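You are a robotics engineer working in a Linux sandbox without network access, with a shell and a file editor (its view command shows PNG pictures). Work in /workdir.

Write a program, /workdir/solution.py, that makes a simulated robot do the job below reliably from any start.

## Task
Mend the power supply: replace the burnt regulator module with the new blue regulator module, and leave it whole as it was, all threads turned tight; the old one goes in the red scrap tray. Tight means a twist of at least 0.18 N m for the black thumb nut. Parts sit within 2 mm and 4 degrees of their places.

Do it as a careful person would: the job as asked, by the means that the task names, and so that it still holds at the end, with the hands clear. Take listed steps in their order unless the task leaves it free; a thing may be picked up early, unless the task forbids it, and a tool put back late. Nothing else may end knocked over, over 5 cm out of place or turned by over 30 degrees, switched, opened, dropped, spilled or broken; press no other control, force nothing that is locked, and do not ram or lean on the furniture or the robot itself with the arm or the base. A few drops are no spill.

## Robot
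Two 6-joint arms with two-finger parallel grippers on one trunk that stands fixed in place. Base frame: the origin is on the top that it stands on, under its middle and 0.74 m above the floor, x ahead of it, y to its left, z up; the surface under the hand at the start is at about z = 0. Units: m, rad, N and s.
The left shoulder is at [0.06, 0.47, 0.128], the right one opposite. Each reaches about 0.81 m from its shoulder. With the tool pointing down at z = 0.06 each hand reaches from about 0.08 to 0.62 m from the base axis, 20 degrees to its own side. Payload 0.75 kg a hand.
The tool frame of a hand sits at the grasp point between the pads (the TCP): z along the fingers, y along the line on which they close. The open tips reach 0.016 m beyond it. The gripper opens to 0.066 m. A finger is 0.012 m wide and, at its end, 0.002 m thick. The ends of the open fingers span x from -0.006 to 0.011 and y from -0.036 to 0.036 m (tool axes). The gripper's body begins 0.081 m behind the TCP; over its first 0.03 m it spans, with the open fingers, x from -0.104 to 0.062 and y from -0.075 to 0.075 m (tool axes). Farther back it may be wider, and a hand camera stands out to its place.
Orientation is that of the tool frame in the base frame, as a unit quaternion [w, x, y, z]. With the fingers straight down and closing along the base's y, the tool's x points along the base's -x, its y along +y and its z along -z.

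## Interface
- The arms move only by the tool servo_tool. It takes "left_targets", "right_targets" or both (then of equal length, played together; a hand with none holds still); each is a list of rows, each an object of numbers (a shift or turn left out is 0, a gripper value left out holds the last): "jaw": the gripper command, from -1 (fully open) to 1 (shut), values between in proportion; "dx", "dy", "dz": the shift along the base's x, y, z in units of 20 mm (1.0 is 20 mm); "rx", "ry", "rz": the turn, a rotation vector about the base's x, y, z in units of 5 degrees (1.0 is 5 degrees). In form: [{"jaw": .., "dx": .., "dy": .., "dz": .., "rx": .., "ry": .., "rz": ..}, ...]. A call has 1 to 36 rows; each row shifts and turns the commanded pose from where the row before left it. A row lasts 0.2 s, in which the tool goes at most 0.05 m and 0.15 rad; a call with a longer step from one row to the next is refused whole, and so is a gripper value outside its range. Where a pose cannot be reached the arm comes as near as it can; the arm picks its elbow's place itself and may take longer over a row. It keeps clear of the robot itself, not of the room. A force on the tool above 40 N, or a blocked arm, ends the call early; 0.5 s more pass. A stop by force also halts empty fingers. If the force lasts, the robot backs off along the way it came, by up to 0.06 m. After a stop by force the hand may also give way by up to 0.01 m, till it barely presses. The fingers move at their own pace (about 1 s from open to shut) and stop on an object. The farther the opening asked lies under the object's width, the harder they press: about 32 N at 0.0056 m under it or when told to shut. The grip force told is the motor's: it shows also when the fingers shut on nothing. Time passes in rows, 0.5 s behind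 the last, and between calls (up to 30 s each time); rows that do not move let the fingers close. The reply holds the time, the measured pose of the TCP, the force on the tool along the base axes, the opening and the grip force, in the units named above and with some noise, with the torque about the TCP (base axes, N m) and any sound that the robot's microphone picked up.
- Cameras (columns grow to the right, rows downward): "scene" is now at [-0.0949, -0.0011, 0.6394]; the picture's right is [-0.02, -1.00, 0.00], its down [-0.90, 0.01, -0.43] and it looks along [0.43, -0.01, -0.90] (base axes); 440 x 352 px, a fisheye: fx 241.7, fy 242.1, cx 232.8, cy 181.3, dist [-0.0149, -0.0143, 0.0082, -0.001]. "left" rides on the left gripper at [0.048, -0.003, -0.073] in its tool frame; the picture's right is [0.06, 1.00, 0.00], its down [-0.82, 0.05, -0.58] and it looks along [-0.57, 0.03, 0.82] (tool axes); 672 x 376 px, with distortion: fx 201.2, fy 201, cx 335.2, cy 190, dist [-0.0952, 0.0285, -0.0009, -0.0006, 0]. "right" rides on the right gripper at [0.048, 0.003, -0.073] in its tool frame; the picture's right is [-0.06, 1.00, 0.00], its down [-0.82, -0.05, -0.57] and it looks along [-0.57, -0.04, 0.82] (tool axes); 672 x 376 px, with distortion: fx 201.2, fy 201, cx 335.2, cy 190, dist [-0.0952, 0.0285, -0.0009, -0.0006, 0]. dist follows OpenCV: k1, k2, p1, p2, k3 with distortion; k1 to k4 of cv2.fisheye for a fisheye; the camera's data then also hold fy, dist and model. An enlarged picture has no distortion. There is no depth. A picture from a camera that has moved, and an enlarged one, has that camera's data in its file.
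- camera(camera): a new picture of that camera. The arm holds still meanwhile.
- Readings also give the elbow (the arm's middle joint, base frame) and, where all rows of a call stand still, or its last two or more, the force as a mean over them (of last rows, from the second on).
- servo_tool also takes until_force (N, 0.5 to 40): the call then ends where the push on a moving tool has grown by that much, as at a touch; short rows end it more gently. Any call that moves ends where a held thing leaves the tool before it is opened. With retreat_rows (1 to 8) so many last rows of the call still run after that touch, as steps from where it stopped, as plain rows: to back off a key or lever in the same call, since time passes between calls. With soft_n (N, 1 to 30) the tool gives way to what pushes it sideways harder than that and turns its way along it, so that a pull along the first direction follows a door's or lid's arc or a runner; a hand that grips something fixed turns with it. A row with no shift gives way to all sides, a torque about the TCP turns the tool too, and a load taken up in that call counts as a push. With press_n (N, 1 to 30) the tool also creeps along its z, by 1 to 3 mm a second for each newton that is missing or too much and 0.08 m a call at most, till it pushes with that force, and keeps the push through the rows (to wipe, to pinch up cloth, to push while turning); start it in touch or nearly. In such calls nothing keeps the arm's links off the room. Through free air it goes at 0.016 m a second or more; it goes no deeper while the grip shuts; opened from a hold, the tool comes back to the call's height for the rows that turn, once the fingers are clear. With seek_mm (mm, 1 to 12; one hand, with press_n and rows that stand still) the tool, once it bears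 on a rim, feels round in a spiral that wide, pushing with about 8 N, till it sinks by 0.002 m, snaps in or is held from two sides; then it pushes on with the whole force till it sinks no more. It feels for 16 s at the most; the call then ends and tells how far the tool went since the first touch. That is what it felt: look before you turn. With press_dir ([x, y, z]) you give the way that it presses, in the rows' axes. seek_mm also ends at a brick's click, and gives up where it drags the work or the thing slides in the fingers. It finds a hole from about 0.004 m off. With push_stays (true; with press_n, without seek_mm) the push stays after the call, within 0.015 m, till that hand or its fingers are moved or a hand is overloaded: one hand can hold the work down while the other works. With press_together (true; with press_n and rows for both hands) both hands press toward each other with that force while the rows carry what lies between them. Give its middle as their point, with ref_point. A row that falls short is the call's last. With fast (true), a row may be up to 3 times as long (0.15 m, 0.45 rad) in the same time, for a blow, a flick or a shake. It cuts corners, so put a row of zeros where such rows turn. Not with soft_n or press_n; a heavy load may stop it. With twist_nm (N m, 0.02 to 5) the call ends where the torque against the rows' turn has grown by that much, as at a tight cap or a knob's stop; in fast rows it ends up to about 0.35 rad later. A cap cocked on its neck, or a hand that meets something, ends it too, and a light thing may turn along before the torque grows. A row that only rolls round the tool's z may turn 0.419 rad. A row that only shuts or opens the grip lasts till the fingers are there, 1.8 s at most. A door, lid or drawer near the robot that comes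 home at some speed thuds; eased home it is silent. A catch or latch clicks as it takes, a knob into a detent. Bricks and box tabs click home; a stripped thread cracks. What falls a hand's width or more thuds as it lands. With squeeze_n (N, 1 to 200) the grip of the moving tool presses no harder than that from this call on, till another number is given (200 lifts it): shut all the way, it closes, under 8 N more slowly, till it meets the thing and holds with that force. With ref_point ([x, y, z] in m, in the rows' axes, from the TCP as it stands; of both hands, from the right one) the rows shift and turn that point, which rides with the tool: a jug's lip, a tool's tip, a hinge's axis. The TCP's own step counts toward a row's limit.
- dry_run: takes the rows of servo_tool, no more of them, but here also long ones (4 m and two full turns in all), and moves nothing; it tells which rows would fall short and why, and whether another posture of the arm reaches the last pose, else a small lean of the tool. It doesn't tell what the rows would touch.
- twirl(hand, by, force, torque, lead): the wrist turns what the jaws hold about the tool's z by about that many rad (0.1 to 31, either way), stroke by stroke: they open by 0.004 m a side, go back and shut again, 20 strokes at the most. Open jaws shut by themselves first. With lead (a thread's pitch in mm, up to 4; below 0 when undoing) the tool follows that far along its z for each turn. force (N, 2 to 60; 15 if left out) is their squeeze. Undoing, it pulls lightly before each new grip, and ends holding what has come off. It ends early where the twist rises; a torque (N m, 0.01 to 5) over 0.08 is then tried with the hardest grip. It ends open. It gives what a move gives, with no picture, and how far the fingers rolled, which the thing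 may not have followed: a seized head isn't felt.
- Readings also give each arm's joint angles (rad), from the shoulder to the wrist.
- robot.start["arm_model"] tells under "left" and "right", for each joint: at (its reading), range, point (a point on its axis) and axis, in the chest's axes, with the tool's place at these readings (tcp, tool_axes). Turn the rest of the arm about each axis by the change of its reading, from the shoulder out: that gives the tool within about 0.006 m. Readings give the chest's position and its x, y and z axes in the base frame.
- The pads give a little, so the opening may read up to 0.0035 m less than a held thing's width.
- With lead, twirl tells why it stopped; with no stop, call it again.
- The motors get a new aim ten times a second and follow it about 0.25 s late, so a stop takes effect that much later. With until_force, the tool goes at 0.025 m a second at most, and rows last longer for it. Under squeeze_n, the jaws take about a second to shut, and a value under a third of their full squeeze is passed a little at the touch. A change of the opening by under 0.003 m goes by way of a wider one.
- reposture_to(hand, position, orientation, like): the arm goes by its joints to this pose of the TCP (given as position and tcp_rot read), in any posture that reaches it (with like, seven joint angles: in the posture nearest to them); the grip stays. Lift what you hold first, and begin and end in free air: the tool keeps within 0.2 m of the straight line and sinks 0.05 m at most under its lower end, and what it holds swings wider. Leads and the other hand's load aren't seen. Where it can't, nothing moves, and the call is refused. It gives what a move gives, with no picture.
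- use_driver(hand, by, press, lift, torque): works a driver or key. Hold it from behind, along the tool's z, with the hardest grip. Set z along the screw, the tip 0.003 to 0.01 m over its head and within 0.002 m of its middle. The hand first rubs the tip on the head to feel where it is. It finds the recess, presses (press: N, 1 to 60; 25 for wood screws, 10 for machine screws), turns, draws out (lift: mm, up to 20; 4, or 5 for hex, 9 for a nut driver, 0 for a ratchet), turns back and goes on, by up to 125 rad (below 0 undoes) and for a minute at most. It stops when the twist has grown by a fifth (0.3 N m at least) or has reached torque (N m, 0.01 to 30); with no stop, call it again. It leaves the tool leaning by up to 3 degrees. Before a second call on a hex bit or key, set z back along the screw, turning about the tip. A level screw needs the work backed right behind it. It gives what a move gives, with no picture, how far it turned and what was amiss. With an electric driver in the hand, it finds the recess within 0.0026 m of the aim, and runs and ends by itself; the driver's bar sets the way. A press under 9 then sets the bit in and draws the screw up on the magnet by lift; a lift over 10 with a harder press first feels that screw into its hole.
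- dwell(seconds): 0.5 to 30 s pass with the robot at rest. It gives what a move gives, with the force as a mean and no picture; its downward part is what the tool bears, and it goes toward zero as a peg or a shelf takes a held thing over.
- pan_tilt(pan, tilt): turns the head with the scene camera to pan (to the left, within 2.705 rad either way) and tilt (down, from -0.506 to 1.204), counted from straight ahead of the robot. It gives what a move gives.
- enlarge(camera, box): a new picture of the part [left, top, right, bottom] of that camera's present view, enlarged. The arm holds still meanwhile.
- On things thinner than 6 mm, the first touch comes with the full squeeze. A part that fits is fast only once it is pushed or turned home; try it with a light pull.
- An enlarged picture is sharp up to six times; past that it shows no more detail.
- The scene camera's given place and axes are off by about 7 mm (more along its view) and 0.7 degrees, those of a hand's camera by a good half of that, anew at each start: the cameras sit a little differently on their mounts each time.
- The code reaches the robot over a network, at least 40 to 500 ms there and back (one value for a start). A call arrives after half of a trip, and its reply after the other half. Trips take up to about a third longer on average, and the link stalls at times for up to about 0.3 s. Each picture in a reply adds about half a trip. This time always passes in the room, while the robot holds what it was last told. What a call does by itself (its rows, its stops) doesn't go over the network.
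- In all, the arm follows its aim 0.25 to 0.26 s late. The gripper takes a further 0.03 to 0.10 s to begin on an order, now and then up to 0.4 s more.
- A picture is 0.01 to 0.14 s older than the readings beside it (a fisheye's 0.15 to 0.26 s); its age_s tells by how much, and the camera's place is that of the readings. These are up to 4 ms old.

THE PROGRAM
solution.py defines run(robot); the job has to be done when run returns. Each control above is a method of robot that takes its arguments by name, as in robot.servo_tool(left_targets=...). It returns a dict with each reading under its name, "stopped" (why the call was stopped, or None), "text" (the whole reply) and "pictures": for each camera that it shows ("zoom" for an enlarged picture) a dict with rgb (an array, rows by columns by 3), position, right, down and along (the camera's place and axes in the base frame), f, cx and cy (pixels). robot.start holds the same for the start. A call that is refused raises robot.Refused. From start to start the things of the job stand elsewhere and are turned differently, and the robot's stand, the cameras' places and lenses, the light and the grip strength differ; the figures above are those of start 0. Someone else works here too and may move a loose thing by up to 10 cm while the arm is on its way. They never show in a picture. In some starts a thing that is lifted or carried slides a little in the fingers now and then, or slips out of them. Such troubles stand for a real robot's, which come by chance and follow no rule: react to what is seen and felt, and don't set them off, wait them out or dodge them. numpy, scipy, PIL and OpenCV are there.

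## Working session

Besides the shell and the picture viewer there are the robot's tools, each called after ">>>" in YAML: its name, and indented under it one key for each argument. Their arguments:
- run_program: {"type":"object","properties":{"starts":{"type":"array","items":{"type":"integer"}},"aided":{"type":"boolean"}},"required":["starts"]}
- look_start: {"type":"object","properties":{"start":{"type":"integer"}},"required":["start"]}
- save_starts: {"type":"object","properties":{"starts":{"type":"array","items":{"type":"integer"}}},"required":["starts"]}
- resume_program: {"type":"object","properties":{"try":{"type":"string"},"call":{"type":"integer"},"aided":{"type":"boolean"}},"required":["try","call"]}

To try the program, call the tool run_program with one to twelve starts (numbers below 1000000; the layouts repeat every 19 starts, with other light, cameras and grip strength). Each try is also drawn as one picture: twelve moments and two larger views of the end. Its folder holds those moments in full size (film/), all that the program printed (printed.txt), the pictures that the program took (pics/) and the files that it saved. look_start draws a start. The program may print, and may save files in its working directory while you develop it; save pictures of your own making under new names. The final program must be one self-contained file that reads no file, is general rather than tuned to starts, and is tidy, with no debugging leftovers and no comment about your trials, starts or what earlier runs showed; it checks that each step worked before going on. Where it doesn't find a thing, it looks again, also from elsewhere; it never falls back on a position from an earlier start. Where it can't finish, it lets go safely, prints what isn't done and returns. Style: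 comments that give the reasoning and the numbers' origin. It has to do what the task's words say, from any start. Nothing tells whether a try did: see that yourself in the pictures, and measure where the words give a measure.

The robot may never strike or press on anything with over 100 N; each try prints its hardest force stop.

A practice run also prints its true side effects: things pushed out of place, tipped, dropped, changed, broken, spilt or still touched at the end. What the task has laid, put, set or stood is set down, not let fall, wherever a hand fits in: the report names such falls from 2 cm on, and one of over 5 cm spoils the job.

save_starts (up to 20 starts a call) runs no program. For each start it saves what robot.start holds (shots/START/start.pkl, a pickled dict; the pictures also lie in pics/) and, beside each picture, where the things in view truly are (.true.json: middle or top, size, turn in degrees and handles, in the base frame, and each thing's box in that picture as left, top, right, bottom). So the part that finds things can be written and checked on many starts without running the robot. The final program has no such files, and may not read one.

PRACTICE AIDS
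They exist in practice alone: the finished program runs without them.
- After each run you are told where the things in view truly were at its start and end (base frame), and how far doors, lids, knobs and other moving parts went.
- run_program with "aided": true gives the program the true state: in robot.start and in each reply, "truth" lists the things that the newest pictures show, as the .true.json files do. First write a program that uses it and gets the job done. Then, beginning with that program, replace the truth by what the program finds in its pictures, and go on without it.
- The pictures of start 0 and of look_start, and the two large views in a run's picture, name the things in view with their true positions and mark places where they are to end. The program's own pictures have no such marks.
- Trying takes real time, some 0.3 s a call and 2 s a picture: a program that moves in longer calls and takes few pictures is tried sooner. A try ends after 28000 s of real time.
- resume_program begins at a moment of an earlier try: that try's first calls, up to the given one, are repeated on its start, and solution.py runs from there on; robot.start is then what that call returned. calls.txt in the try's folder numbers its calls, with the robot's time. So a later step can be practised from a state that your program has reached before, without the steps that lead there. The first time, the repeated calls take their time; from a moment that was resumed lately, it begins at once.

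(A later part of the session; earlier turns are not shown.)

```bash
cd /workdir && cat src/a_geometry.py src/d_arm.py
```

```text
import itertools

import cv2
import numpy as np
from scipy.optimize import least_squares
from scipy.spatial.transform import Rotation

MM = 1e-3
DEG = np.pi / 180


class Trouble(Exception):
    """A step that could not be done or confirmed."""


# ---------------------------------------------------------------- geometry

def turn(vector):
    return cv2.Rodrigues(np.asarray(vector, float))[0]


def turn_vector(frame):
    return Rotation.from_matrix(frame[:3, :3]).as_rotvec()


def frame(position=(0, 0, 0), axes=np.eye(3)):
    result = np.eye(4)
    result[:3, :3], result[:3, 3] = axes, position
    return result


def shift(x=0.0, y=0.0, z=0.0):
    return frame((x, y, z))


def spin(x=0.0, y=0.0, z=0.0):
    return frame(axes=turn((x, y, z)))


def nudge(six):
    return frame(six[:3], turn(six[3:]))


def inverse(pose):
    return frame(-pose[:3, :3].T @ pose[:3, 3], pose[:3, :3].T)


def place(pose, points):
    return np.asarray(points, float) @ pose[:3, :3].T + pose[:3, 3]


def gap(start, end):
    """Shift and turn from one pose to another, in the base's axes."""
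    return np.r_[end[:3, 3] - start[:3, 3], turn_vector(end[:3, :3] @ start[:3, :3].T)]


def between(start, end, part):
    step = gap(start, end) * part
    return frame(start[:3, 3] + step[:3], turn(step[3:]) @ start[:3, :3])


def heading(pose):
    return np.arctan2(pose[1, 0], pose[0, 0])


def standing(x, y, yaw, z=0.0):
    return shift(x, y, z) @ spin(z=yaw)


def square(columns):
    """The rotation nearest to three axes that were rounded."""
    u, _, v = np.linalg.svd(np.array(columns, float).T)
    return u @ v


def unit(vector):
    return vector / (np.linalg.norm(vector, axis=-1, keepdims=True) + 1e-12)


def norm(vector):
    return np.linalg.norm(vector, axis=-1)


DOWN = spin(y=np.pi)  # fingers straight down, closing along y


class Chain:
    """The six moving joints of an arm, from robot.start["arm_model"]."""

    MOVING = [0, 1, 3, 4, 5, 6]

    def __init__(self, model, chest):
        self.at = np.array(model["at"])[self.MOVING]
        self.low, self.high = np.array(model["range"])[self.MOVING].T
        self.points = place(chest, np.array(model["point"])[self.MOVING])
        self.axes = unit(np.array(model["axis"])[self.MOVING] @ chest[:3, :3].T)
        self.tool = chest @ frame(model["tcp"], square(model["tool_axes"]))

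    def links(self, joints):
        """The tool's pose and every joint's point and axis."""
        axes, offset, points, ways = np.eye(3), np.zeros(3), [], []
        for point, axis, angle in zip(self.points, self.axes, joints - self.at):
            points.append(axes @ point + offset)
            ways.append(axes @ axis)
            axes = axes @ turn(axis * angle)
            offset = points[-1] - axes @ point
        return frame(offset, axes) @ self.tool, np.array(points), np.array(ways)

    def pose(self, joints):
        return self.links(joints)[0]

    def jacobian(self, joints):
        pose, points, ways = self.links(joints)
        return pose, np.vstack([np.cross(ways, pose[:3, 3] - points).T, ways.T])

    def solve(self, goal, joints):
        """Joint angles for a pose, by Newton steps from a posture; None if there are none."""
        for _ in range(30):
            pose, jacobian = self.jacobian(joints)
            error = gap(pose, goal)
            if np.abs(error).max() < 1e-6:
                return joints
            step = np.linalg.solve(jacobian.T @ jacobian + 1e-7 * np.eye(6), jacobian.T @ error)
            joints = joints + step * min(1.0, 0.5 / np.abs(step).max())
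        return None


# ---------------------------------------------------------------- the arm

FULL_OPENING = 66 * MM
# Friction lets each joint rest anywhere in a band round its command: the measured half widths (rad).
BAND = np.array([2, 15, 6, 2, 3, 2]) * 1e-3
SAG = np.array([0, 0.045, 0.03, 0, 0, 0])
STILL = {"dx": 0.0}


class Arm:
    """One arm and its camera. Poses are true ones: the joints' zero errors are allowed for."""

    def __init__(self, robot, side):
        start = robot.start
        self.robot, self.side = robot, side
        self.chain = Chain(start["arm_model"][side], frame(start["chest position"], square(start["chest axes"])))
        self.lens = start["pictures"][side]
        self.zero = np.zeros(6)
        self.note(start)
        self.told_mount = self.mount = inverse(self.chain.pose(self.reading)) @ camera_pose(self.lens)
        self.bias = np.zeros(6)
        self.forget_command()
        self.sightings = []

    def note(self, reply):
        """Take in a reply. The tool's pose is read more finely than the joints are."""
        self.reply = reply
        w, x, y, z = reply[self.side + "_tcp_rot"]
        pose = frame(reply[self.side + "_position"], Rotation.from_quat([x, y, z, w]).as_matrix())
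        coarse = np.array(reply[self.side + "_joint angles"])[Chain.MOVING]
        fine = self.chain.solve(pose, coarse)
        self.reading = coarse if fine is None else fine
        self.opening = reply[self.side + "_gripper_width"]
        self.grip_force = reply[self.side + "_grasp_force"]
        self.force = np.array(reply[self.side + "_wrist_force"])
        self.twist = -np.array(reply[self.side + "_wrist_torque"]) @ pose[:3, 2]  # against a roll about z
        self.torque = np.array(reply[self.side + "_wrist_torque"])  #D
        self.snapped = "snap" in reply["text"]
        return reply

    @property
    def joints(self):
        return self.reading + self.zero

    @property
    def pose(self):
        return self.chain.pose(self.joints)

    def posture(self, pose, margin=0.04):
        """Elbow-up joint angles for a pose, or None if it is out of comfortable reach."""
        out = pose[:3, 3] - 0.2 * pose[:3, 2] - self.chain.points[1]
        if norm(out) > 0.598:  # the wrist, 0.2 m behind the TCP, gets 0.606 m from the shoulder
            return None
        waist = np.arctan2(out[1], out[0]) * self.chain.axes[0, 2]
        seed = np.array([waist, 0.2, 1.3, 0, 1.6, 0])
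        seed[5] = turn_vector(inverse(self.chain.pose(seed)) @ pose)[2] * self.roll_sign
        joints = self.chain.solve(pose, seed)
        if joints is not None and joints[4] < 0:  # the same pose with the wrist bent the usual way
            joints = self.chain.solve(pose, joints * (1, 1, 1, 1, -1, 1) + (0, 0, 0, np.pi, 0, np.pi))
        if joints is None:
            return None
        joints = (joints + np.pi) % (2 * np.pi) - np.pi
        reading = joints - self.zero
        inside = ((reading > self.chain.low + margin) & (reading < self.chain.high - margin)).all()
        # Bent farther, the wrist would bring the gripper's bracket or its rail against the forearm.
        bent = 0.3 < joints[4] < (2.1 if abs(joints[5]) < 1.7 else 1.83)
        return joints if inside and bent and joints[2] < 2.65 else None

    # ---- moving

    def rows(self, commands):
        """servo_tool's rows for a series of joint commands."""
        rows, last = [], self.chain.pose(self.command)
        for self.command in commands:
            pose = self.chain.pose(self.command)
            step = gap(last, pose)
            count = int(max(norm(step[:3]) / 0.048, norm(step[3:]) / 0.145)) + 1
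            values = np.r_[step[:3] / 0.02, step[3:] / (5 * DEG)] / count
            rows += [dict(zip(("dx", "dy", "dz", "rx", "ry", "rz"), map(float, values))) for _ in range(count)]
            last = pose
        return rows

    def play(self, rows, **options):
        """Run rows; returns why they were stopped, or None."""
        for first in range(0, len(rows), 36):
            reply = self.note(self.robot.servo_tool(**{self.side + "_targets": rows[first:first + 36]}, **options))
            KLOG.append((self.command, self.reading, self.force, self.torque, first + 36 >= len(rows), reply["stopped"]))  #D
            if reply["stopped"] or "out of reach" in reply["text"]:
                self.forget_command()
                return reply["stopped"] or "the arm fell short"
        return None

    def forget_command(self):
        """After a stop the command lies about where the arm is."""
        self.command, self.way, self.anchored = self.reading, np.zeros(6), False

    def anchor(self):
        """Rows are steps from the last command; this move on the spot makes that command known."""
        self.command, self.way = self.reading + self.sag(self.joints) + self.bias, np.zeros(6)
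        pose = self.chain.pose(self.command)
        x, y, z, w = Rotation.from_matrix(pose[:3, :3]).as_quat().tolist()
        like = np.insert(self.command, 2, 0).tolist()
        self.note(self.robot.reposture_to(hand=self.side, position=pose[:3, 3].tolist(), orientation=[w, x, y, z], like=like))
        self.anchored = True

    def sag(self, joints):
        """What the commands need to carry the arm's own weight."""
        _, points, ways = self.chain.links(joints)
        return SAG * np.cross(ways, points[4] - points)[:, 2]

    def commands(self, path):
        """Commands that lead each joint by its sag and friction, so that it follows a joint path."""
        commands, turned_at = [], self.joints
        for joints in path:
            moving = np.abs(joints - turned_at) > 2e-3
            self.way = np.where(moving, np.sign(joints - turned_at), self.way)
            turned_at = np.where(moving, joints, turned_at)
            commands.append(joints - self.zero + self.sag(joints) + self.bias + self.way * BAND)
        return commands

    def follow(self, path, free=True, **options):
        """Follow a joint path. In free air, what the arm falls short by is allowed for from then on."""
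        before = self.joints
        stopped = self.play(self.rows(self.commands(path)) + [STILL], **options)
        if free and not stopped:
            short = np.clip(path[-1] - self.joints, -0.03, 0.03) * ((np.abs(self.joints - before) > 3e-3) | (BAND < 0.01))
            self.bias = np.clip(self.bias + 0.7 * short, -0.06, 0.06)
        return stopped

    def line(self, goal, stride=0.02, start=None):
        """The joint path of a straight move, in strides of that length (m) for each row."""
        joints = self.joints if start is None else start
        origin = self.chain.pose(joints)
        step = gap(origin, goal)
        count = int(max(norm(step[:3]) / stride, norm(step[3:]) / min(0.12, 8 * stride))) + 1
        path = []
        for k in range(1, count + 1):
            joints = self.chain.solve(between(origin, goal, k / count), joints)
            if joints is None:
                raise Trouble("a pose on the way is out of reach")
            path.append(joints)
        return path

    def swing(self, goal, start=None):
        """The joint path to a posture, straight in the joints and eased at both ends."""
        start = self.joints if start is None else start
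        step = gap(self.chain.pose(start), self.chain.pose(goal))
        count = int(1.3 * max(norm(step[:3]) / 0.04, norm(step[3:]) / 0.14, np.abs(goal - start).max() / 0.14)) + 2
        parts = np.arange(1, count + 1) / count
        parts = 0.5 * parts + 0.25 * (1 - np.cos(np.pi * parts))
        return [start + part * (goal - start) for part in parts]

    def move(self, goal, stride=0.02, **options):
        return self.follow(self.line(goal, stride), **options)

    def trim(self, goal, way=(0, 0, -1), within=0.3 * MM, tries=14):
        """Nudge the tool sideways onto the line through a pose near by. Returns what is left (m).

        The shoulder, whose friction is by far the greatest, stays where it is. Its command
        twitches inside its band, for the robot ignores steps under 1.5 mm.
        """
        way = unit(np.array(way, float))
        weights = np.zeros((6, 6))
        weights[:3, :3], weights[3:, 3:] = np.eye(3) - 0.85 * np.outer(way, way), 0.04 * np.eye(3)
        for attempt in range(tries + 1):
            pose, jacobian = self.chain.jacobian(self.joints)
            error = gap(pose, goal)
            error[:3] -= way * (error[:3] @ way)
            if attempt == tries or norm(error[:3]) < within * (1 + attempt / tries) and norm(error[3:]) < 0.7 * DEG:
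                return norm(error[:3])
            step = np.insert(np.linalg.lstsq(weights @ np.delete(jacobian, 1, 1), weights @ error)[0], 1, 0)
            turning = np.where(np.abs(step) > 7e-4, np.sign(step), self.way)
            command = self.command + 0.6 * step + 0.5 * (turning - self.way) * BAND
            self.bias += 0.3 * step
            self.way = turning
            twitch = np.array([0, -0.009 * (self.way[1] or 1), 0, 0, 0, 0])
            if self.play(self.rows([command + twitch, command]) + [STILL]):
                raise Trouble("the hand was stopped")

    def relax(self):
        """Rows that put the shoulder's command in the middle of its band, so that it does not creep."""
        rows = self.rows([self.command - self.way * BAND * (0, 1, 0, 0, 0, 0)])
        self.way = self.way * (1, 0, 1, 1, 1, 1)
        return rows

    def roll_rows(self, angle, stride=0.4):
        """Rows that turn the last joint alone, by an angle about the tool's z."""
        pose = self.chain.pose(self.command)
        count = int(abs(angle) / stride) + 1
        step = pose[:3, 2] * angle / count / (5 * DEG)
        self.command = self.command + np.r_[np.zeros(5), angle * self.roll_sign]
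        self.way = np.r_[self.way[:5], np.sign(angle * self.roll_sign)]
        return [dict(zip(("rx", "ry", "rz"), map(float, step))) for _ in range(count)]

    def roll_to(self, angle, stride=0.4, **options):
        """Turn the last joint to an angle about the tool's z; returns why it was stopped, or None."""
        return self.play(self.roll_rows(angle - self.command[5] * self.roll_sign, stride), **options)

    @property
    def roll_sign(self):
        return np.sign(self.chain.axes[5] @ self.chain.tool[:3, 2])

    def jaws(self, opening, **options):
        self.play([{"jaw": float(np.clip(1 - 2 * opening / FULL_OPENING, -1, 1))}], **options)
        return self.opening

    # ---- seeing

    def look(self, points=None, margin=0.01):
        """An enlarged picture that takes in some points and a margin (m) round them."""
        lens = self.lens
        size = np.array(lens["rgb"].shape[1::-1])
        low, high = np.zeros(2), size
        if points is not None:
            local = place(inverse(self.pose @ self.mount), points)
            local[:, 2] = np.maximum(local[:, 2], np.maximum(0.5 * norm(local[:, :2]), 0.01))
            matrix = np.array([[lens["f"], 0, lens["cx"]], [0, lens["fy"], lens["cy"]], [0, 0, 1]])
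            pixels = cv2.projectPoints(local, np.zeros(3), np.zeros(3), matrix, np.array(lens["dist"], float))[0][:, 0]
            pad = margin * lens["f"] / local[:, 2].mean()
            half = np.maximum(np.ptp(pixels, axis=0) / 2 + pad, size / 12)  # sharp up to six times
            half = np.minimum(half, size / 2)
            middle = np.clip((pixels.min(0) + pixels.max(0)) / 2, half, size - half)
            low, high = middle - half, middle + half
        picture = self.robot.enlarge(camera=self.side, box=[int(v) for v in (*low, *high)])["pictures"]["zoom"]
        reading = self.chain.solve(camera_pose(picture) @ inverse(self.told_mount), self.reading)
        if reading is not None:
            self.reading = reading
        return View(picture, self.pose @ self.mount, self.pose, self.reading, self.opening)

    # ---- calibrating

    def sight_fingers(self):
        """Find the camera's true place on the hand from the two fingertips."""
        edges = finger_edges(self.opening)
        view = self.look(place(self.pose, edges[:, :3]), 8 * MM)

        def fit_from(guess):
            return Fit([view], guess, lambda *_: edges, np.array([4, 2.5, 1.5, 0.6, 0.3]) * MM,
                       (5 * MM,) * 3 + (0.2 * DEG,) * 3)

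        starts = itertools.product((0, -4, 4, -8, 8, -12, 12), (0, -4, 4, -8, 8), (0, -6, 6))
        best = max((fit_from(view.tool @ shift(*np.array(start) * MM)) for start in starts), key=lambda fit: fit.share)
        best = fit_from(best.pose)
        if best.share > 0.85:
            self.sight(best, None)
        return best.share > 0.85

    def sight(self, fit, name):
        """Keep a fit of a thing that stands on the table (or of the fingers) for calibrate."""
        spread = np.linalg.inv(fit.stiffness + np.eye(6)) + np.diag(np.square([0.15 * MM] * 3 + [0.08 * DEG] * 3))
        view = fit.views[0]
        self.sightings.append((name, view.joints, inverse(view.pose) @ fit.pose,
                               np.linalg.cholesky(np.linalg.inv(spread)).T))

    def calibrate(self):
        """Solve for the joints' zeros and the camera's mount; returns the poses of the things seen."""
        starts = {name: self.chain.pose(joints + self.zero) @ self.mount @ seen
                  for name, joints, seen, _ in self.sightings if name}
        names = list(starts)

        def misses(x):
            mount = self.told_mount @ nudge(x[6:12])
            things = dict(zip(names, x[12:].reshape(-1, 3)))
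            # Expected errors, from the robot's description: 2 degrees a joint, 4 mm and 0.4 degrees at the camera.
            result = [x[:6] / (2 * DEG), x[6:9] / (4 * MM), x[9:12] / (0.4 * DEG)]
            for name, joints, seen, weight in self.sightings:
                model = inverse(self.chain.pose(joints + x[:6])) @ standing(*things[name]) if name else np.eye(4)
                miss = inverse(mount @ seen) @ model
                result.append(weight @ np.r_[miss[:3, 3], turn_vector(miss)])
            return np.concatenate(result)

        error = inverse(self.told_mount) @ self.mount
        x = np.r_[self.zero, error[:3, 3], turn_vector(error),
                  np.ravel([(*starts[n][:2, 3], heading(starts[n])) for n in names])]
        x = least_squares(misses, x, x_scale=0.01, max_nfev=8).x
        solution = least_squares(misses, x, x_scale=0.01, loss="cauchy", f_scale=3, max_nfev=8)
        x = solution.x
        self.zero, self.mount = x[:6], self.told_mount @ nudge(x[6:12])
        self.misfit = solution.fun[12:].reshape(-1, 6)
        return {name: standing(*values) for name, values in zip(names, x[12:].reshape(-1, 3))}
```

```bash
cd /workdir && cat src/b_vision.py src/c_parts.py
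```

```text
# ---------------------------------------------------------------- pictures

def camera_pose(picture):
    return frame(picture["position"], square([picture[k] for k in ("right", "down", "along")]))


def tone(rgb):
    """Log colours: a step in them does not depend on how bright the light is."""
    return np.log(np.asarray(rgb, np.float32) + 12)


def tint(rgb):
    """Log colours as brightness, blueness and greenness."""
    return tone(rgb) @ np.array([[1 / 3, -1, -0.5], [1 / 3, 0, 1], [1 / 3, 1, -0.5]], np.float32)


class View:
    """An enlarged (so undistorted) picture and the pose of its camera."""

    def __init__(self, picture, pose, tool=None, joints=None, opening=None):
        self.rgb, self.f = picture["rgb"], picture["f"]
        self.centre = np.array([picture["cx"], picture["cy"]])
        self.pose, self.tool, self.joints, self.opening = pose, tool, joints, opening
        self.eye = pose[:3, 3]

    def project(self, points):
        local = (np.asarray(points) - self.eye) @ self.pose[:3, :3]
        return self.f * local[..., :2] / np.maximum(local[..., 2:], 1e-3) + self.centre

    def shows(self, pixels):
        return ((pixels > 3) & (pixels < np.array(self.rgb.shape[1::-1]) - 4)).all(-1)

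    def rays(self, pixels):
        return unit(np.insert((pixels - self.centre) / self.f, 2, 1, -1) @ self.pose[:3, :3].T)

    def beside_mat(self):
        """The picture's tints less the mat's, whatever the light and the camera; NaN on the fingers."""
        image, hidden = tint(cv2.GaussianBlur(self.rgb, (0, 0), 0.7)), finger_mask(self)
        bluish = (image[..., 1] > 0.13) & (image[..., 1] < 0.5) & (image[..., 0] > 3.8) & ~hidden
        image -= np.median(image[bluish], 0) if bluish.mean() > 0.02 else tint(TABLE)
        image[hidden] = np.nan
        return image

    def flatten(self, plane, half, cell, image=None):
        """The picture as it lies on the x-y plane of a frame: columns along x, rows along y."""
        x, y = np.meshgrid(*(np.arange(-round(h / cell), round(h / cell) + 1) * cell for h in half))
        pixels = self.project(place(plane, np.dstack([x, y, 0 * x]))).astype(np.float32)
        image = self.rgb if image is None else image
        blur = 0.4 * cell * self.f / norm(plane[:3, 3] - self.eye)
        if blur > 0.5:
            image = cv2.GaussianBlur(image, (0, 0), blur)
        return cv2.remap(image, pixels[..., 0], pixels[..., 1], cv2.INTER_LINEAR)


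# A model of a thing's edges is an array with a row for each sample: its point, the edge's
# direction, the direction to the inner side, and the step in log colour towards that side
# (zeros: any step).
DARKER, LIGHTER, ANY = (-1, -1, -1), (1, 1, 1), (0, 0, 0)


def edge(start, end, inward, step=ANY, spacing=2 * MM):
    start, end = np.array(start, float), np.array(end, float)
    length = norm(end - start)
    count = max(1, round(length / spacing))
    trim = min(0.6 * MM / length, 0.2)  # corners are blurred
    parts = trim + (1 - 2 * trim) * (np.arange(count) + 0.5) / count
    rest = np.tile([*unit(end - start), *inward, *step], (count, 1))
    return np.c_[start + parts[:, None] * (end - start), rest]


def outline(corners, step=ANY, spacing=2 * MM):
    corners = np.array(corners, float)
    middle = corners.mean(0)
    return np.vstack([edge(a, b, unit(middle - (a + b) / 2), step, spacing)
                      for a, b in zip(corners, np.roll(corners, -1, 0))])


def rectangle(x0, x1, y0, y1, z):
    return np.array([[x0, y0, z], [x1, y0, z], [x1, y1, z], [x0, y1, z]])


def ring(centre, radius, step=ANY, count=24):
    angles = np.arange(count) * 2 * np.pi / count
    out = np.c_[np.cos(angles), np.sin(angles), 0 * angles]
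    return np.c_[centre + radius * out, np.cross([0, 0, 1], out), -out, np.tile(step, (count, 1))]


def moved(pose, edges):
    axes = pose[:3, :3].T
    return np.c_[place(pose, edges[:, :3]), edges[:, 3:6] @ axes, edges[:, 6:9] @ axes, edges[:, 9:]]


TABLE = (92, 112, 128)  # the mat's colour; the other colours are given as they look beside it


def prism(polygon, low, high, colour, axis=2):
    """A convex part: a polygon drawn out along an axis (all in mm)."""
    return [np.insert(np.array(polygon, float), axis, level, 1) * MM for level in (low, high)] + [colour]


def box(x0, x1, y0, y1, z0, z1, colour):
    return prism([(x0, y0), (x1, y0), (x1, y1), (x0, y1)], z0, z1, colour)


def rod(a, b, radius, low, high, colour, sides=16, axis=2):
    angles = np.arange(sides) * 2 * np.pi / sides
    return prism(np.c_[a + radius * np.sin(angles), b + radius * np.cos(angles)], low, high, colour, axis)


class Solid:
    """A thing's shape and colours, as convex parts that rays can be cast at."""

    def __init__(self, *parts, spacing=2.3 * MM):
        planes, colours, samples, self.firsts = [], [], [], []
        for bottom, top, colour in parts:
            middle = (bottom.mean(0) + top.mean(0)) / 2
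            sides = list(zip(bottom, np.roll(bottom, -1, 0), top, np.roll(top, -1, 0)))
            self.firsts.append(len(planes))
            for a, b, c, *_ in [bottom, top] + sides:
                normal = unit(np.cross(b - a, c - a) * 1e6)
                normal *= np.sign(normal @ (a - middle))
                planes.append([*normal, normal @ a])
                colours.append(colour)
            for a, b, c, d in sides:
                samples += [edge(*ends, (0, 0, 0), spacing=spacing)[:, :6] for ends in ((a, b), (c, d), (a, c))
                            if norm(ends[0] - ends[1]) > 0.5 * MM]
        self.parts, self.planes, self.colours = parts, np.array(planes, np.float32), np.array(colours, float)
        self.owners = np.searchsorted(self.firsts, np.arange(len(planes)), "right") - 1
        self.samples = np.vstack(samples)
        self.corners = np.vstack([np.vstack(part[:2]) for part in parts])
        self.middle = (self.corners.min(0) + self.corners.max(0)) / 2

    def cast(self, pose, eye, rays):
        """How far each ray (base frame) goes till it hits, and the colour there, lit from above."""
        normals = self.planes[:, :3]
        slope = (rays @ pose[:3, :3]).astype(np.float32) @ normals.T + np.float32(1e-12)
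        reach = (self.planes[:, 3] - normals @ place(inverse(pose), eye).astype(np.float32)) / slope
        entering = np.where(slope < 0, reach, -np.inf)
        near = np.maximum.reduceat(entering, self.firsts, 1)
        far = np.minimum.reduceat(np.where(slope > 0, reach, np.inf), self.firsts, 1)
        depths = np.where((near < far) & (near > 0), near, np.inf)
        depth = depths.min(1)
        face = ((entering == depth[:, None]) & (self.owners == depths.argmin(1)[:, None])).argmax(1)
        light = 0.55 + 0.45 * np.maximum(normals[face] @ pose[2, :3], -0.5)
        return depth, np.where(np.isfinite(depth)[:, None], self.colours[face] * light[:, None], TABLE)

    def edges(self, view, pose, others=()):
        """The edges that show as a step of colour; others are (solid, pose) pairs near by."""
        points, along = place(pose, self.samples[:, :3]), self.samples[:, 3:] @ pose[:3, :3].T
        keep = np.flatnonzero(view.shows(view.project(points)) & ~behind_fingers(view, points))
        sight = points[keep] - view.eye
        distance, across = norm(sight), unit(np.cross(sight, along[keep]))
        step = across * np.maximum(0.2 * MM, 1.5 * distance / view.f)[:, None]
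        rays = unit(np.r_[sight + step, sight - step])
        depth, colour = draw_on(view.eye, rays, [(self, pose), *others])
        change = np.subtract(*np.split(tone(colour), 2))
        shown = np.abs(np.minimum(*np.split(depth, 2)) - distance) < MM + 4 * norm(step)
        shown &= (norm(change) > 0.3) & (norm(np.cross(unit(sight), along[keep])) > 0.3)
        return np.c_[self.samples[keep], across @ pose[:3, :3], change][shown]


def draw_on(eye, rays, solids):
    """The depth and colour that rays meet among some (solid, pose) pairs."""
    depths, colours = map(np.array, zip(*(solid.cast(pose, eye, rays) for solid, pose in solids)))
    return depths.min(0), colours[depths.argmin(0), np.arange(len(rays))]


def find_steps(view, image, edges, reach):
    """Colour steps across each sample (given in the base frame), within reach pixels of it."""
    pixels = view.project(edges[:, :3])
    along = unit(view.project(edges[:, :3] + 1e-4 * edges[:, 3:6]) - pixels)
    across = np.c_[-along[:, 1], along[:, 0]]
    inward = view.project(edges[:, :3] + 1e-4 * edges[:, 6:9]) - pixels
    across *= np.where((inward * across).sum(1) < 0, -1, 1)[:, None]
    stride = max(1.0, reach / 10)
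    count = int(np.ceil(reach / stride)) + 2
    offsets = np.arange(-count, count + 1) * stride
    profile = 0
    for side in (-1.5, 0, 1.5):
        grid = pixels[:, None] + offsets[:, None] * across[:, None] + side * stride * along[:, None]
        grid = grid.astype(np.float32)
        profile += cv2.remap(image, grid[..., 0], grid[..., 1], cv2.INTER_LINEAR,
                             borderMode=cv2.BORDER_REPLICATE) / 3
    slope = profile[:, 2:] - profile[:, :-2]
    wanted = edges[:, 9:]
    score = np.where(wanted.any(1)[:, None], np.einsum("nkc,nc->nk", slope, unit(wanted)), norm(slope))
    before, at, after = score[:, :-2], score[:, 1:-1], score[:, 2:]
    peak = (at >= before) & (at > after) & (at > 0.04) & view.shows(pixels)[:, None]
    where = offsets[2:-2] + stride * 0.5 * (before - after) / np.minimum(before - 2 * at + after, -1e-6)
    return pixels, across, np.where(peak, where, 0), np.where(peak, np.minimum(at / 0.25, 1), 0)


class Fit:
    """A thing's pose, found by drawing its model's edges onto the colour steps in pictures.

    model(view, pose) gives the edges that should show. The search narrows through the given
    reaches (m); leeway (m and rad, along the given axes) ties the pose softly to the guess.
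    """

    def __init__(self, views, guess, model, reaches, leeway=(0.02,) * 3 + (0.2,) * 3, axes=np.eye(3)):
        turned = np.kron(np.eye(2), axes.T @ guess[:3, :3])
        pose, tie = guess, turned.T @ np.diag(1 / np.square(leeway)) @ turned
        for reach in reaches:
            found = []
            for view in views:
                edges = model(view, pose)
                if len(edges):
                    span = max(2.5, reach * view.f / norm(place(pose, edges[:, :3].mean(0)) - view.eye))
                    image = cv2.GaussianBlur(tone(view.rgb), (0, 0), max(0.7, span / 10))
                    found.append((view, edges, span, *find_steps(view, image, moved(pose, edges), span)))
            for narrowing in (1.5, 2.5, 4, 5):
                self.stiffness, pull = np.zeros((6, 6)), np.zeros(6)
                self.matched = self.expected = 0
                for view, edges, span, pixels, across, where, strength in found:
                    width = max(0.6, span / narrowing)
                    local = (place(pose, edges[:, :3]) - view.eye) @ view.pose[:3, :3]
                    now = view.f * local[:, :2] / local[:, 2:] + view.centre
                    misses = where - ((now - pixels) * across).sum(1)[:, None]
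                    weights = strength / (1 + (misses / width) ** 2) ** 2
                    best = np.arange(len(edges)), weights.argmax(1)
                    miss, weight = misses[best], weights[best]
                    slope = view.f / local[:, 2:] * np.c_[across, -(across * local[:, :2]).sum(1) / local[:, 2]]
                    slope = slope @ view.pose[:3, :3].T @ pose[:3, :3]
                    slope = np.c_[slope, np.cross(edges[:, :3], slope)] / width
                    self.stiffness += slope.T @ (slope * weight[:, None])
                    pull += slope.T @ (weight * miss) / width
                    self.matched += int(((np.abs(miss) < 0.7 * span) & (strength[best] > 0.2)).sum())
                    self.expected += int(view.shows(pixels).sum())
                # Neighbouring samples err alike, so together they count as ten at the most.
                back, hold = inverse(pose) @ guess, tie * max(1, self.matched / 10)
                pull += hold @ np.r_[back[:3, 3], turn_vector(back)]
                pose = pose @ nudge(np.linalg.solve(self.stiffness + hold, pull))
        self.pose, self.views = pose, views
        self.share = self.matched / max(self.expected, 1)


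def finger_edges(opening):
    """The outline of both fingertips in the tool frame, as measured in the hand's pictures."""
    edges = []
    for side in (-1, 1):
        near, far, far_back, outer, outer_back = (
            (x * MM, side * (opening / 2 + y * MM), z * MM) for x, y, z in
            ((8.4, 0, 16.4), (-1.4, -0.13, 16.1), (-8.9, 1.96, -5), (8.3, 1.5, 16.85), (12.7, 11.15, -5)))
        edges += [edge(near, far, (0, side, 0), DARKER, 0.8 * MM),
                  edge(far, far_back, (0, side, 0), DARKER, 1.5 * MM),
                  edge(near, outer, (0, 0, -1), DARKER, 0.5 * MM),
                  edge(outer, outer_back, (0, 0, -1), DARKER, 1.5 * MM)]
    return np.vstack(edges)


def finger_corners(opening, side):
    """Corners of a hull round one finger (mm), from its tip back to the gripper's body."""
    corners = [(x, y, 17) for x in (-2, 9) for y in (-0.3, 2)]
    corners += [(x, y, z) for z, xs, ys in ((-5, (-9.5, 13.5), (1, 12)), (-45, (-22, 22), (4, 32)))
                for x in xs for y in ys]
    return (np.array(corners) * MM + (0, opening / 2, 0)) * (1, side, 1)


def finger_mask(view):
    """The pixels that a finger hides, or nearly hides, from a hand's camera."""
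    mask = np.zeros(view.rgb.shape[:2], np.uint8)
    for side in (-1, 1) if view.tool is not None else ():
        corners = view.project(place(view.tool, finger_corners(view.opening, side)))
        cv2.fillConvexPoly(mask, cv2.convexHull(np.clip(corners, -9000, 9000).astype(np.int32)), 1)
    return cv2.dilate(mask, np.ones((9, 9), np.uint8)) > 0


def behind_fingers(view, points):
    mask = finger_mask(view)
    column, row = np.clip(view.project(points), 0, np.array(mask.shape[::-1]) - 1).astype(int).T
    return mask[row, column]

# ---------------------------------------------------------------- the parts
# All sizes (mm) and colours were measured in the hand camera's pictures.

BLACK, WHITE, STEEL, BRASS = (43, 42, 42), (175, 178, 178), (143, 147, 149), (190, 150, 65)
BEIGE, RED, GREEN, BLUE = (195, 195, 180), (150, 55, 55), (50, 105, 75), (25, 70, 130)

# The supply's frame lies on the table under its middle, x along its length, towards the socket.
COVER_TOP = 73 * MM
STUDS = (shift(58 * MM), shift(-58 * MM))
STUD_TOP = 84 * MM
SEAT = shift(27 * MM, 0, 18 * MM)  # a module's frame when it is plugged in
SOCKET_TOP = 25 * MM
CHASSIS = Solid(
    box(-78, 78, -53, 53, 0, 6, STEEL), box(-74, 74, -49, 49, 6, 12.5, (150, 118, 76)),
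    box(-46.3, 0.2, -1.4, 43.3, 12.5, 53.8, (81, 83, 83)), box(-46.5, 0.4, 12.3, 29.6, 50, 54, WHITE),
    box(-33, -11, -6.2, -1.4, 19, 44, (150, 120, 40)), box(-5.6, 5.6, -39.6, -28.4, 12.5, 20, BLACK),
    rod(-26, -29, 12.3, 12.5, 49.7, (45, 55, 95)), rod(-26, -29, 9.6, 49, 49.9, WHITE),
    box(2, 46, -5, 5, 12.5, 25, WHITE), box(10, 44, 7, 14, 12.5, 33, (75, 115, 175)),
    *[rod(x, 0, 5.7, 12.5, 70, BRASS, 6) for x in (-58, 58)],
    *[rod(x, 0, 3, 70, 83.5, STEEL, 10) for x in (-58, 58)])
COVER = Solid(box(-78, 78, -53, 53, 8.5, 73, BEIGE), box(-22, 22, -7, 7, 73, 97, BLACK))
VENT_CENTRES = [(8 * MM * i, y) for i in range(-6, 7) for y in (-32 * MM, 32 * MM)]
VENTS = np.vstack([outline(rectangle(x - 2 * MM, x + 2 * MM, y - 10 * MM, y + 10 * MM, COVER_TOP), DARKER, 4 * MM)
                   for x, y in VENT_CENTRES])
NUT = Solid(rod(0, 0, 6, 0, 5, BLACK, 12), rod(0, 0, 12.3, 5, 12.2, BLACK, 36),
            [rod(0, 0, 12.3, 12.2, 13, BLACK, 36)[0], *rod(0, 0, 11.4, 12.2, 13, BLACK, 36)[1:]],  # the chamfer
            rod(0, 0, 3.3, 12, 13.05, (12, 12, 12), 16), spacing=2 * MM)
TRAY_FLOOR = 4 * MM
TRAY = Solid(box(-47, 47, -39, 39, 0, 4, (130, 50, 50)), box(-50, -47, -42, 42, 0, 28, RED),
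             box(47, 50, -42, 42, 0, 28, RED), box(-47, 47, -42, -39, 0, 28, RED), box(-47, 47, 39, 42, 0, 28, RED))


def module_solid(board, capacitor, sink):
    """A regulator module: z up from the end of its tab, x across it, y towards the heat sink."""
    return Solid(box(-15, 9, -0.8, 0.8, 0, 8, (150, 130, 70)), box(-19, 19, -0.8, 0.8, 8, 46, board),
                 box(-15, 15, -5.1, -0.8, 28, 44, (50, 48, 48)), box(-17, 17, 0.8, 3.3, 15, 46, sink),
                 *[rod(x, 19, 4, -5.1, -0.8, capacitor, 12, axis=1) for x in (-10, 0, 10)],
                 *[box(x - 0.7, x + 0.7, 3.3, 15.3, 15, 46, sink) for x in np.linspace(-16.2, 16.2, 7)],
                 spacing=1.5 * MM)


NEW_MODULE = module_solid(GREEN, (200, 160, 55), BLUE)
OLD_MODULE = module_solid((58, 54, 42), BLACK, BLACK)
# Which way is down when a module lies still. On its side it leans on the board's edge and a fin.
FACE_UP, FACE_DOWN, ON_SIDE, ON_OTHER_SIDE, ON_HEAD = (0, 1, 0), (0, -1, 0), (14.5, 2.1, 0), (-14.5, 2.1, 0), (0, 0, 1)
MODULE_DOWNS = (FACE_UP, FACE_DOWN, ON_SIDE, ON_OTHER_SIDE, ON_HEAD)
UPRIGHT = (0, 0, -1)
STRESS = np.float32([1, 1, 2])  # greenness varies about half as much as the other tints do


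class Thing:
    """A part of the job, the ways it can lie, and where it was last known to be."""

    def __init__(self, name, solid, downs=(UPRIGHT,), symmetry=1):
        self.name, self.solid, self.symmetry = name, solid, symmetry
        self.rests = [self.resting(down) for down in downs]
        self.radius = norm(solid.corners - solid.middle).max()
        self.pose = None
        self.front = np.zeros(3)  # its x axis when last seen, to tell alike ends apart
        self.mount = None  # its pose on the chassis, while it is part of the supply

    def resting(self, down):
        """The thing's pose when it lies over the origin with a direction of its own pointing down."""
        pose = frame(axes=Rotation.align_vectors([UPRIGHT], [down])[0].as_matrix())
        x, y, _ = place(pose, self.solid.middle)
        return shift(-x, -y, -place(pose, self.solid.corners)[:, 2].min()) @ pose

    def lies(self, down):
        """Whether it lies with a direction of its own pointing down."""
        return self.pose[2, :3] @ unit(np.array(down)) < -np.cos(20 * DEG)

    def likeness(self, view, pose, others):
        """How well its drawing agrees with a picture, from 1 down."""
        pixels = view.project(place(pose, self.solid.corners))
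        pixels = np.dstack(np.meshgrid(*np.linspace(pixels.min(0), pixels.max(0), 36).T)).reshape(-1, 2)
        pixels = pixels[view.shows(pixels)]
        seen = view.beside_mat()[tuple(pixels.astype(int).T[::-1])] * STRESS
        drawn = (tint(draw_on(view.eye, view.rays(pixels), [(self.solid, pose), *others])[1]) - tint(TABLE)) * STRESS
        return 2 * np.nansum(seen * drawn) / (np.nansum(seen ** 2 + drawn ** 2) + 1e-9)

    def matches(self, view, image, start, half, yaws, detail, count):
        """Scored poses within half (m) of a pose, by matching drawings with a bird's-eye view."""
        cell, border, found = self.radius / detail, round(1.2 * detail), []
        size = 2 * border + 1
        centre = place(start, self.solid.middle)
        centre[2] = 0.8 * place(start, self.solid.corners)[:, 2].max()
        flat = view.flatten(frame(centre), (half + border * cell,) * 2, cell, image)
        spread = cv2.boxFilter((flat * flat).sum(2), -1, (size, size), normalize=False)[border:-border, border:-border]
        grid = np.moveaxis(np.indices((size, size))[::-1] - border, 0, 2).reshape(-1, 2) * cell
        rays = unit(np.insert(grid, 2, 0, 1) + centre - view.eye)
        for yaw in yaws * DEG:
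            pose = frame(centre) @ spin(z=yaw) @ frame(-centre) @ start
            drawing = tint(self.solid.cast(pose, view.eye, rays)[1]) - tint(TABLE)
            drawing = cv2.GaussianBlur(drawing.reshape(size, size, 3) * STRESS, (0, 0), 0.6)
            # Like a correlation, but a match in contrast counts too.
            scores = 2 * cv2.matchTemplate(flat, drawing, cv2.TM_CCORR) / (spread + (drawing ** 2).sum())
            for _ in range(count):
                _, score, _, at = cv2.minMaxLoc(scores)
                found.append((score, shift(*(np.array(at) - len(scores) // 2) * cell) @ pose))
                cv2.circle(scores, at, detail, -1, -1)
        return found

    def guesses(self, view, centre, half, count=3):
        """The likeliest poses within half (m) of a point, however the thing lies."""
        image, yaws = np.nan_to_num(view.beside_mat()) * STRESS, np.arange(0, 359 / self.symmetry, 12)
        found = [match for rest in self.rests
                 for match in self.matches(view, image, shift(*centre[:2]) @ rest, half, yaws, 14, count)]
        best = []
        for score, pose in sorted(found, key=lambda match: -match[0]):
            middle = place(pose, self.solid.middle)
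            if len(best) < count and all(norm(middle - place(other, self.solid.middle)) > self.radius for _, other in best):
                best.append((score, pose))
        return best

    def polish(self, view, guess):
        """A guess made good to about a millimetre, from where the edges can be fitted."""
        image = np.nan_to_num(view.beside_mat()) * STRESS
        return max(self.matches(view, image, guess, 6 * MM, np.arange(-8, 9, 2), 40, 1), key=lambda match: match[0])[1]


def vent_edges(view, pose, others):
    """The outlines of the vents that neither the handle, the fingers nor other parts hide."""
    points = place(pose, VENTS[:, :3])
    depth, _ = draw_on(view.eye, unit(points - view.eye), [(COVER, pose), *others])
    return VENTS[(depth > norm(points - view.eye) - MM) & ~behind_fingers(view, points)]


def find_cover(view, guess, others=()):
    """The cover's pose by its two rows of vents, from a guess within 3 cm and 12 degrees."""
    pattern = np.zeros((91, 117), np.float32)
    for x, y in np.round(np.array(VENT_CENTRES) / MM).astype(int):
        pattern[35 + y:56 + y, 56 + x:61 + x] = 1
    best, image = (-1, None), np.where(finger_mask(view), 0, tone(view.rgb).mean(2))
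    for yaw in np.arange(-12, 13, 3) * DEG:
        plane = guess @ spin(z=yaw) @ shift(z=COVER_TOP)
        grey = view.flatten(plane, (0.1, 0.085), MM, image)
        dents = cv2.morphologyEx(grey, cv2.MORPH_BLACKHAT, np.ones((1, 9), np.uint8))
        dents = np.where(dents < 0.7, np.minimum(dents, 0.2), 0).astype(np.float32)
        _, score, _, (x, y) = cv2.minMaxLoc(cv2.matchTemplate(dents, pattern, cv2.TM_CCOEFF_NORMED))
        if score > best[0]:
            best = (score, plane @ shift((x - 42) * MM, (y - 40) * MM, -COVER_TOP))

    def fit_from(starts, *reaches):
        fits = [Fit([view], start, lambda view, pose: vent_edges(view, pose, others), np.array(reaches) * MM)
                for start in starts]
        return max(fits, key=lambda fit: 2 * fit.matched - fit.expected)

    fit = fit_from((best[1], guess), 3, 2, 1)
    for span in (5, 1):  # the pattern repeats, so try its neighbours too
        fit = fit_from([fit.pose @ shift(k * 8 * MM) for k in range(-span, span + 1)], 1, 0.5)
    fit.score = 2 * fit.share
    return fit if fit.share > 0.85 and fit.matched > 100 else None
```

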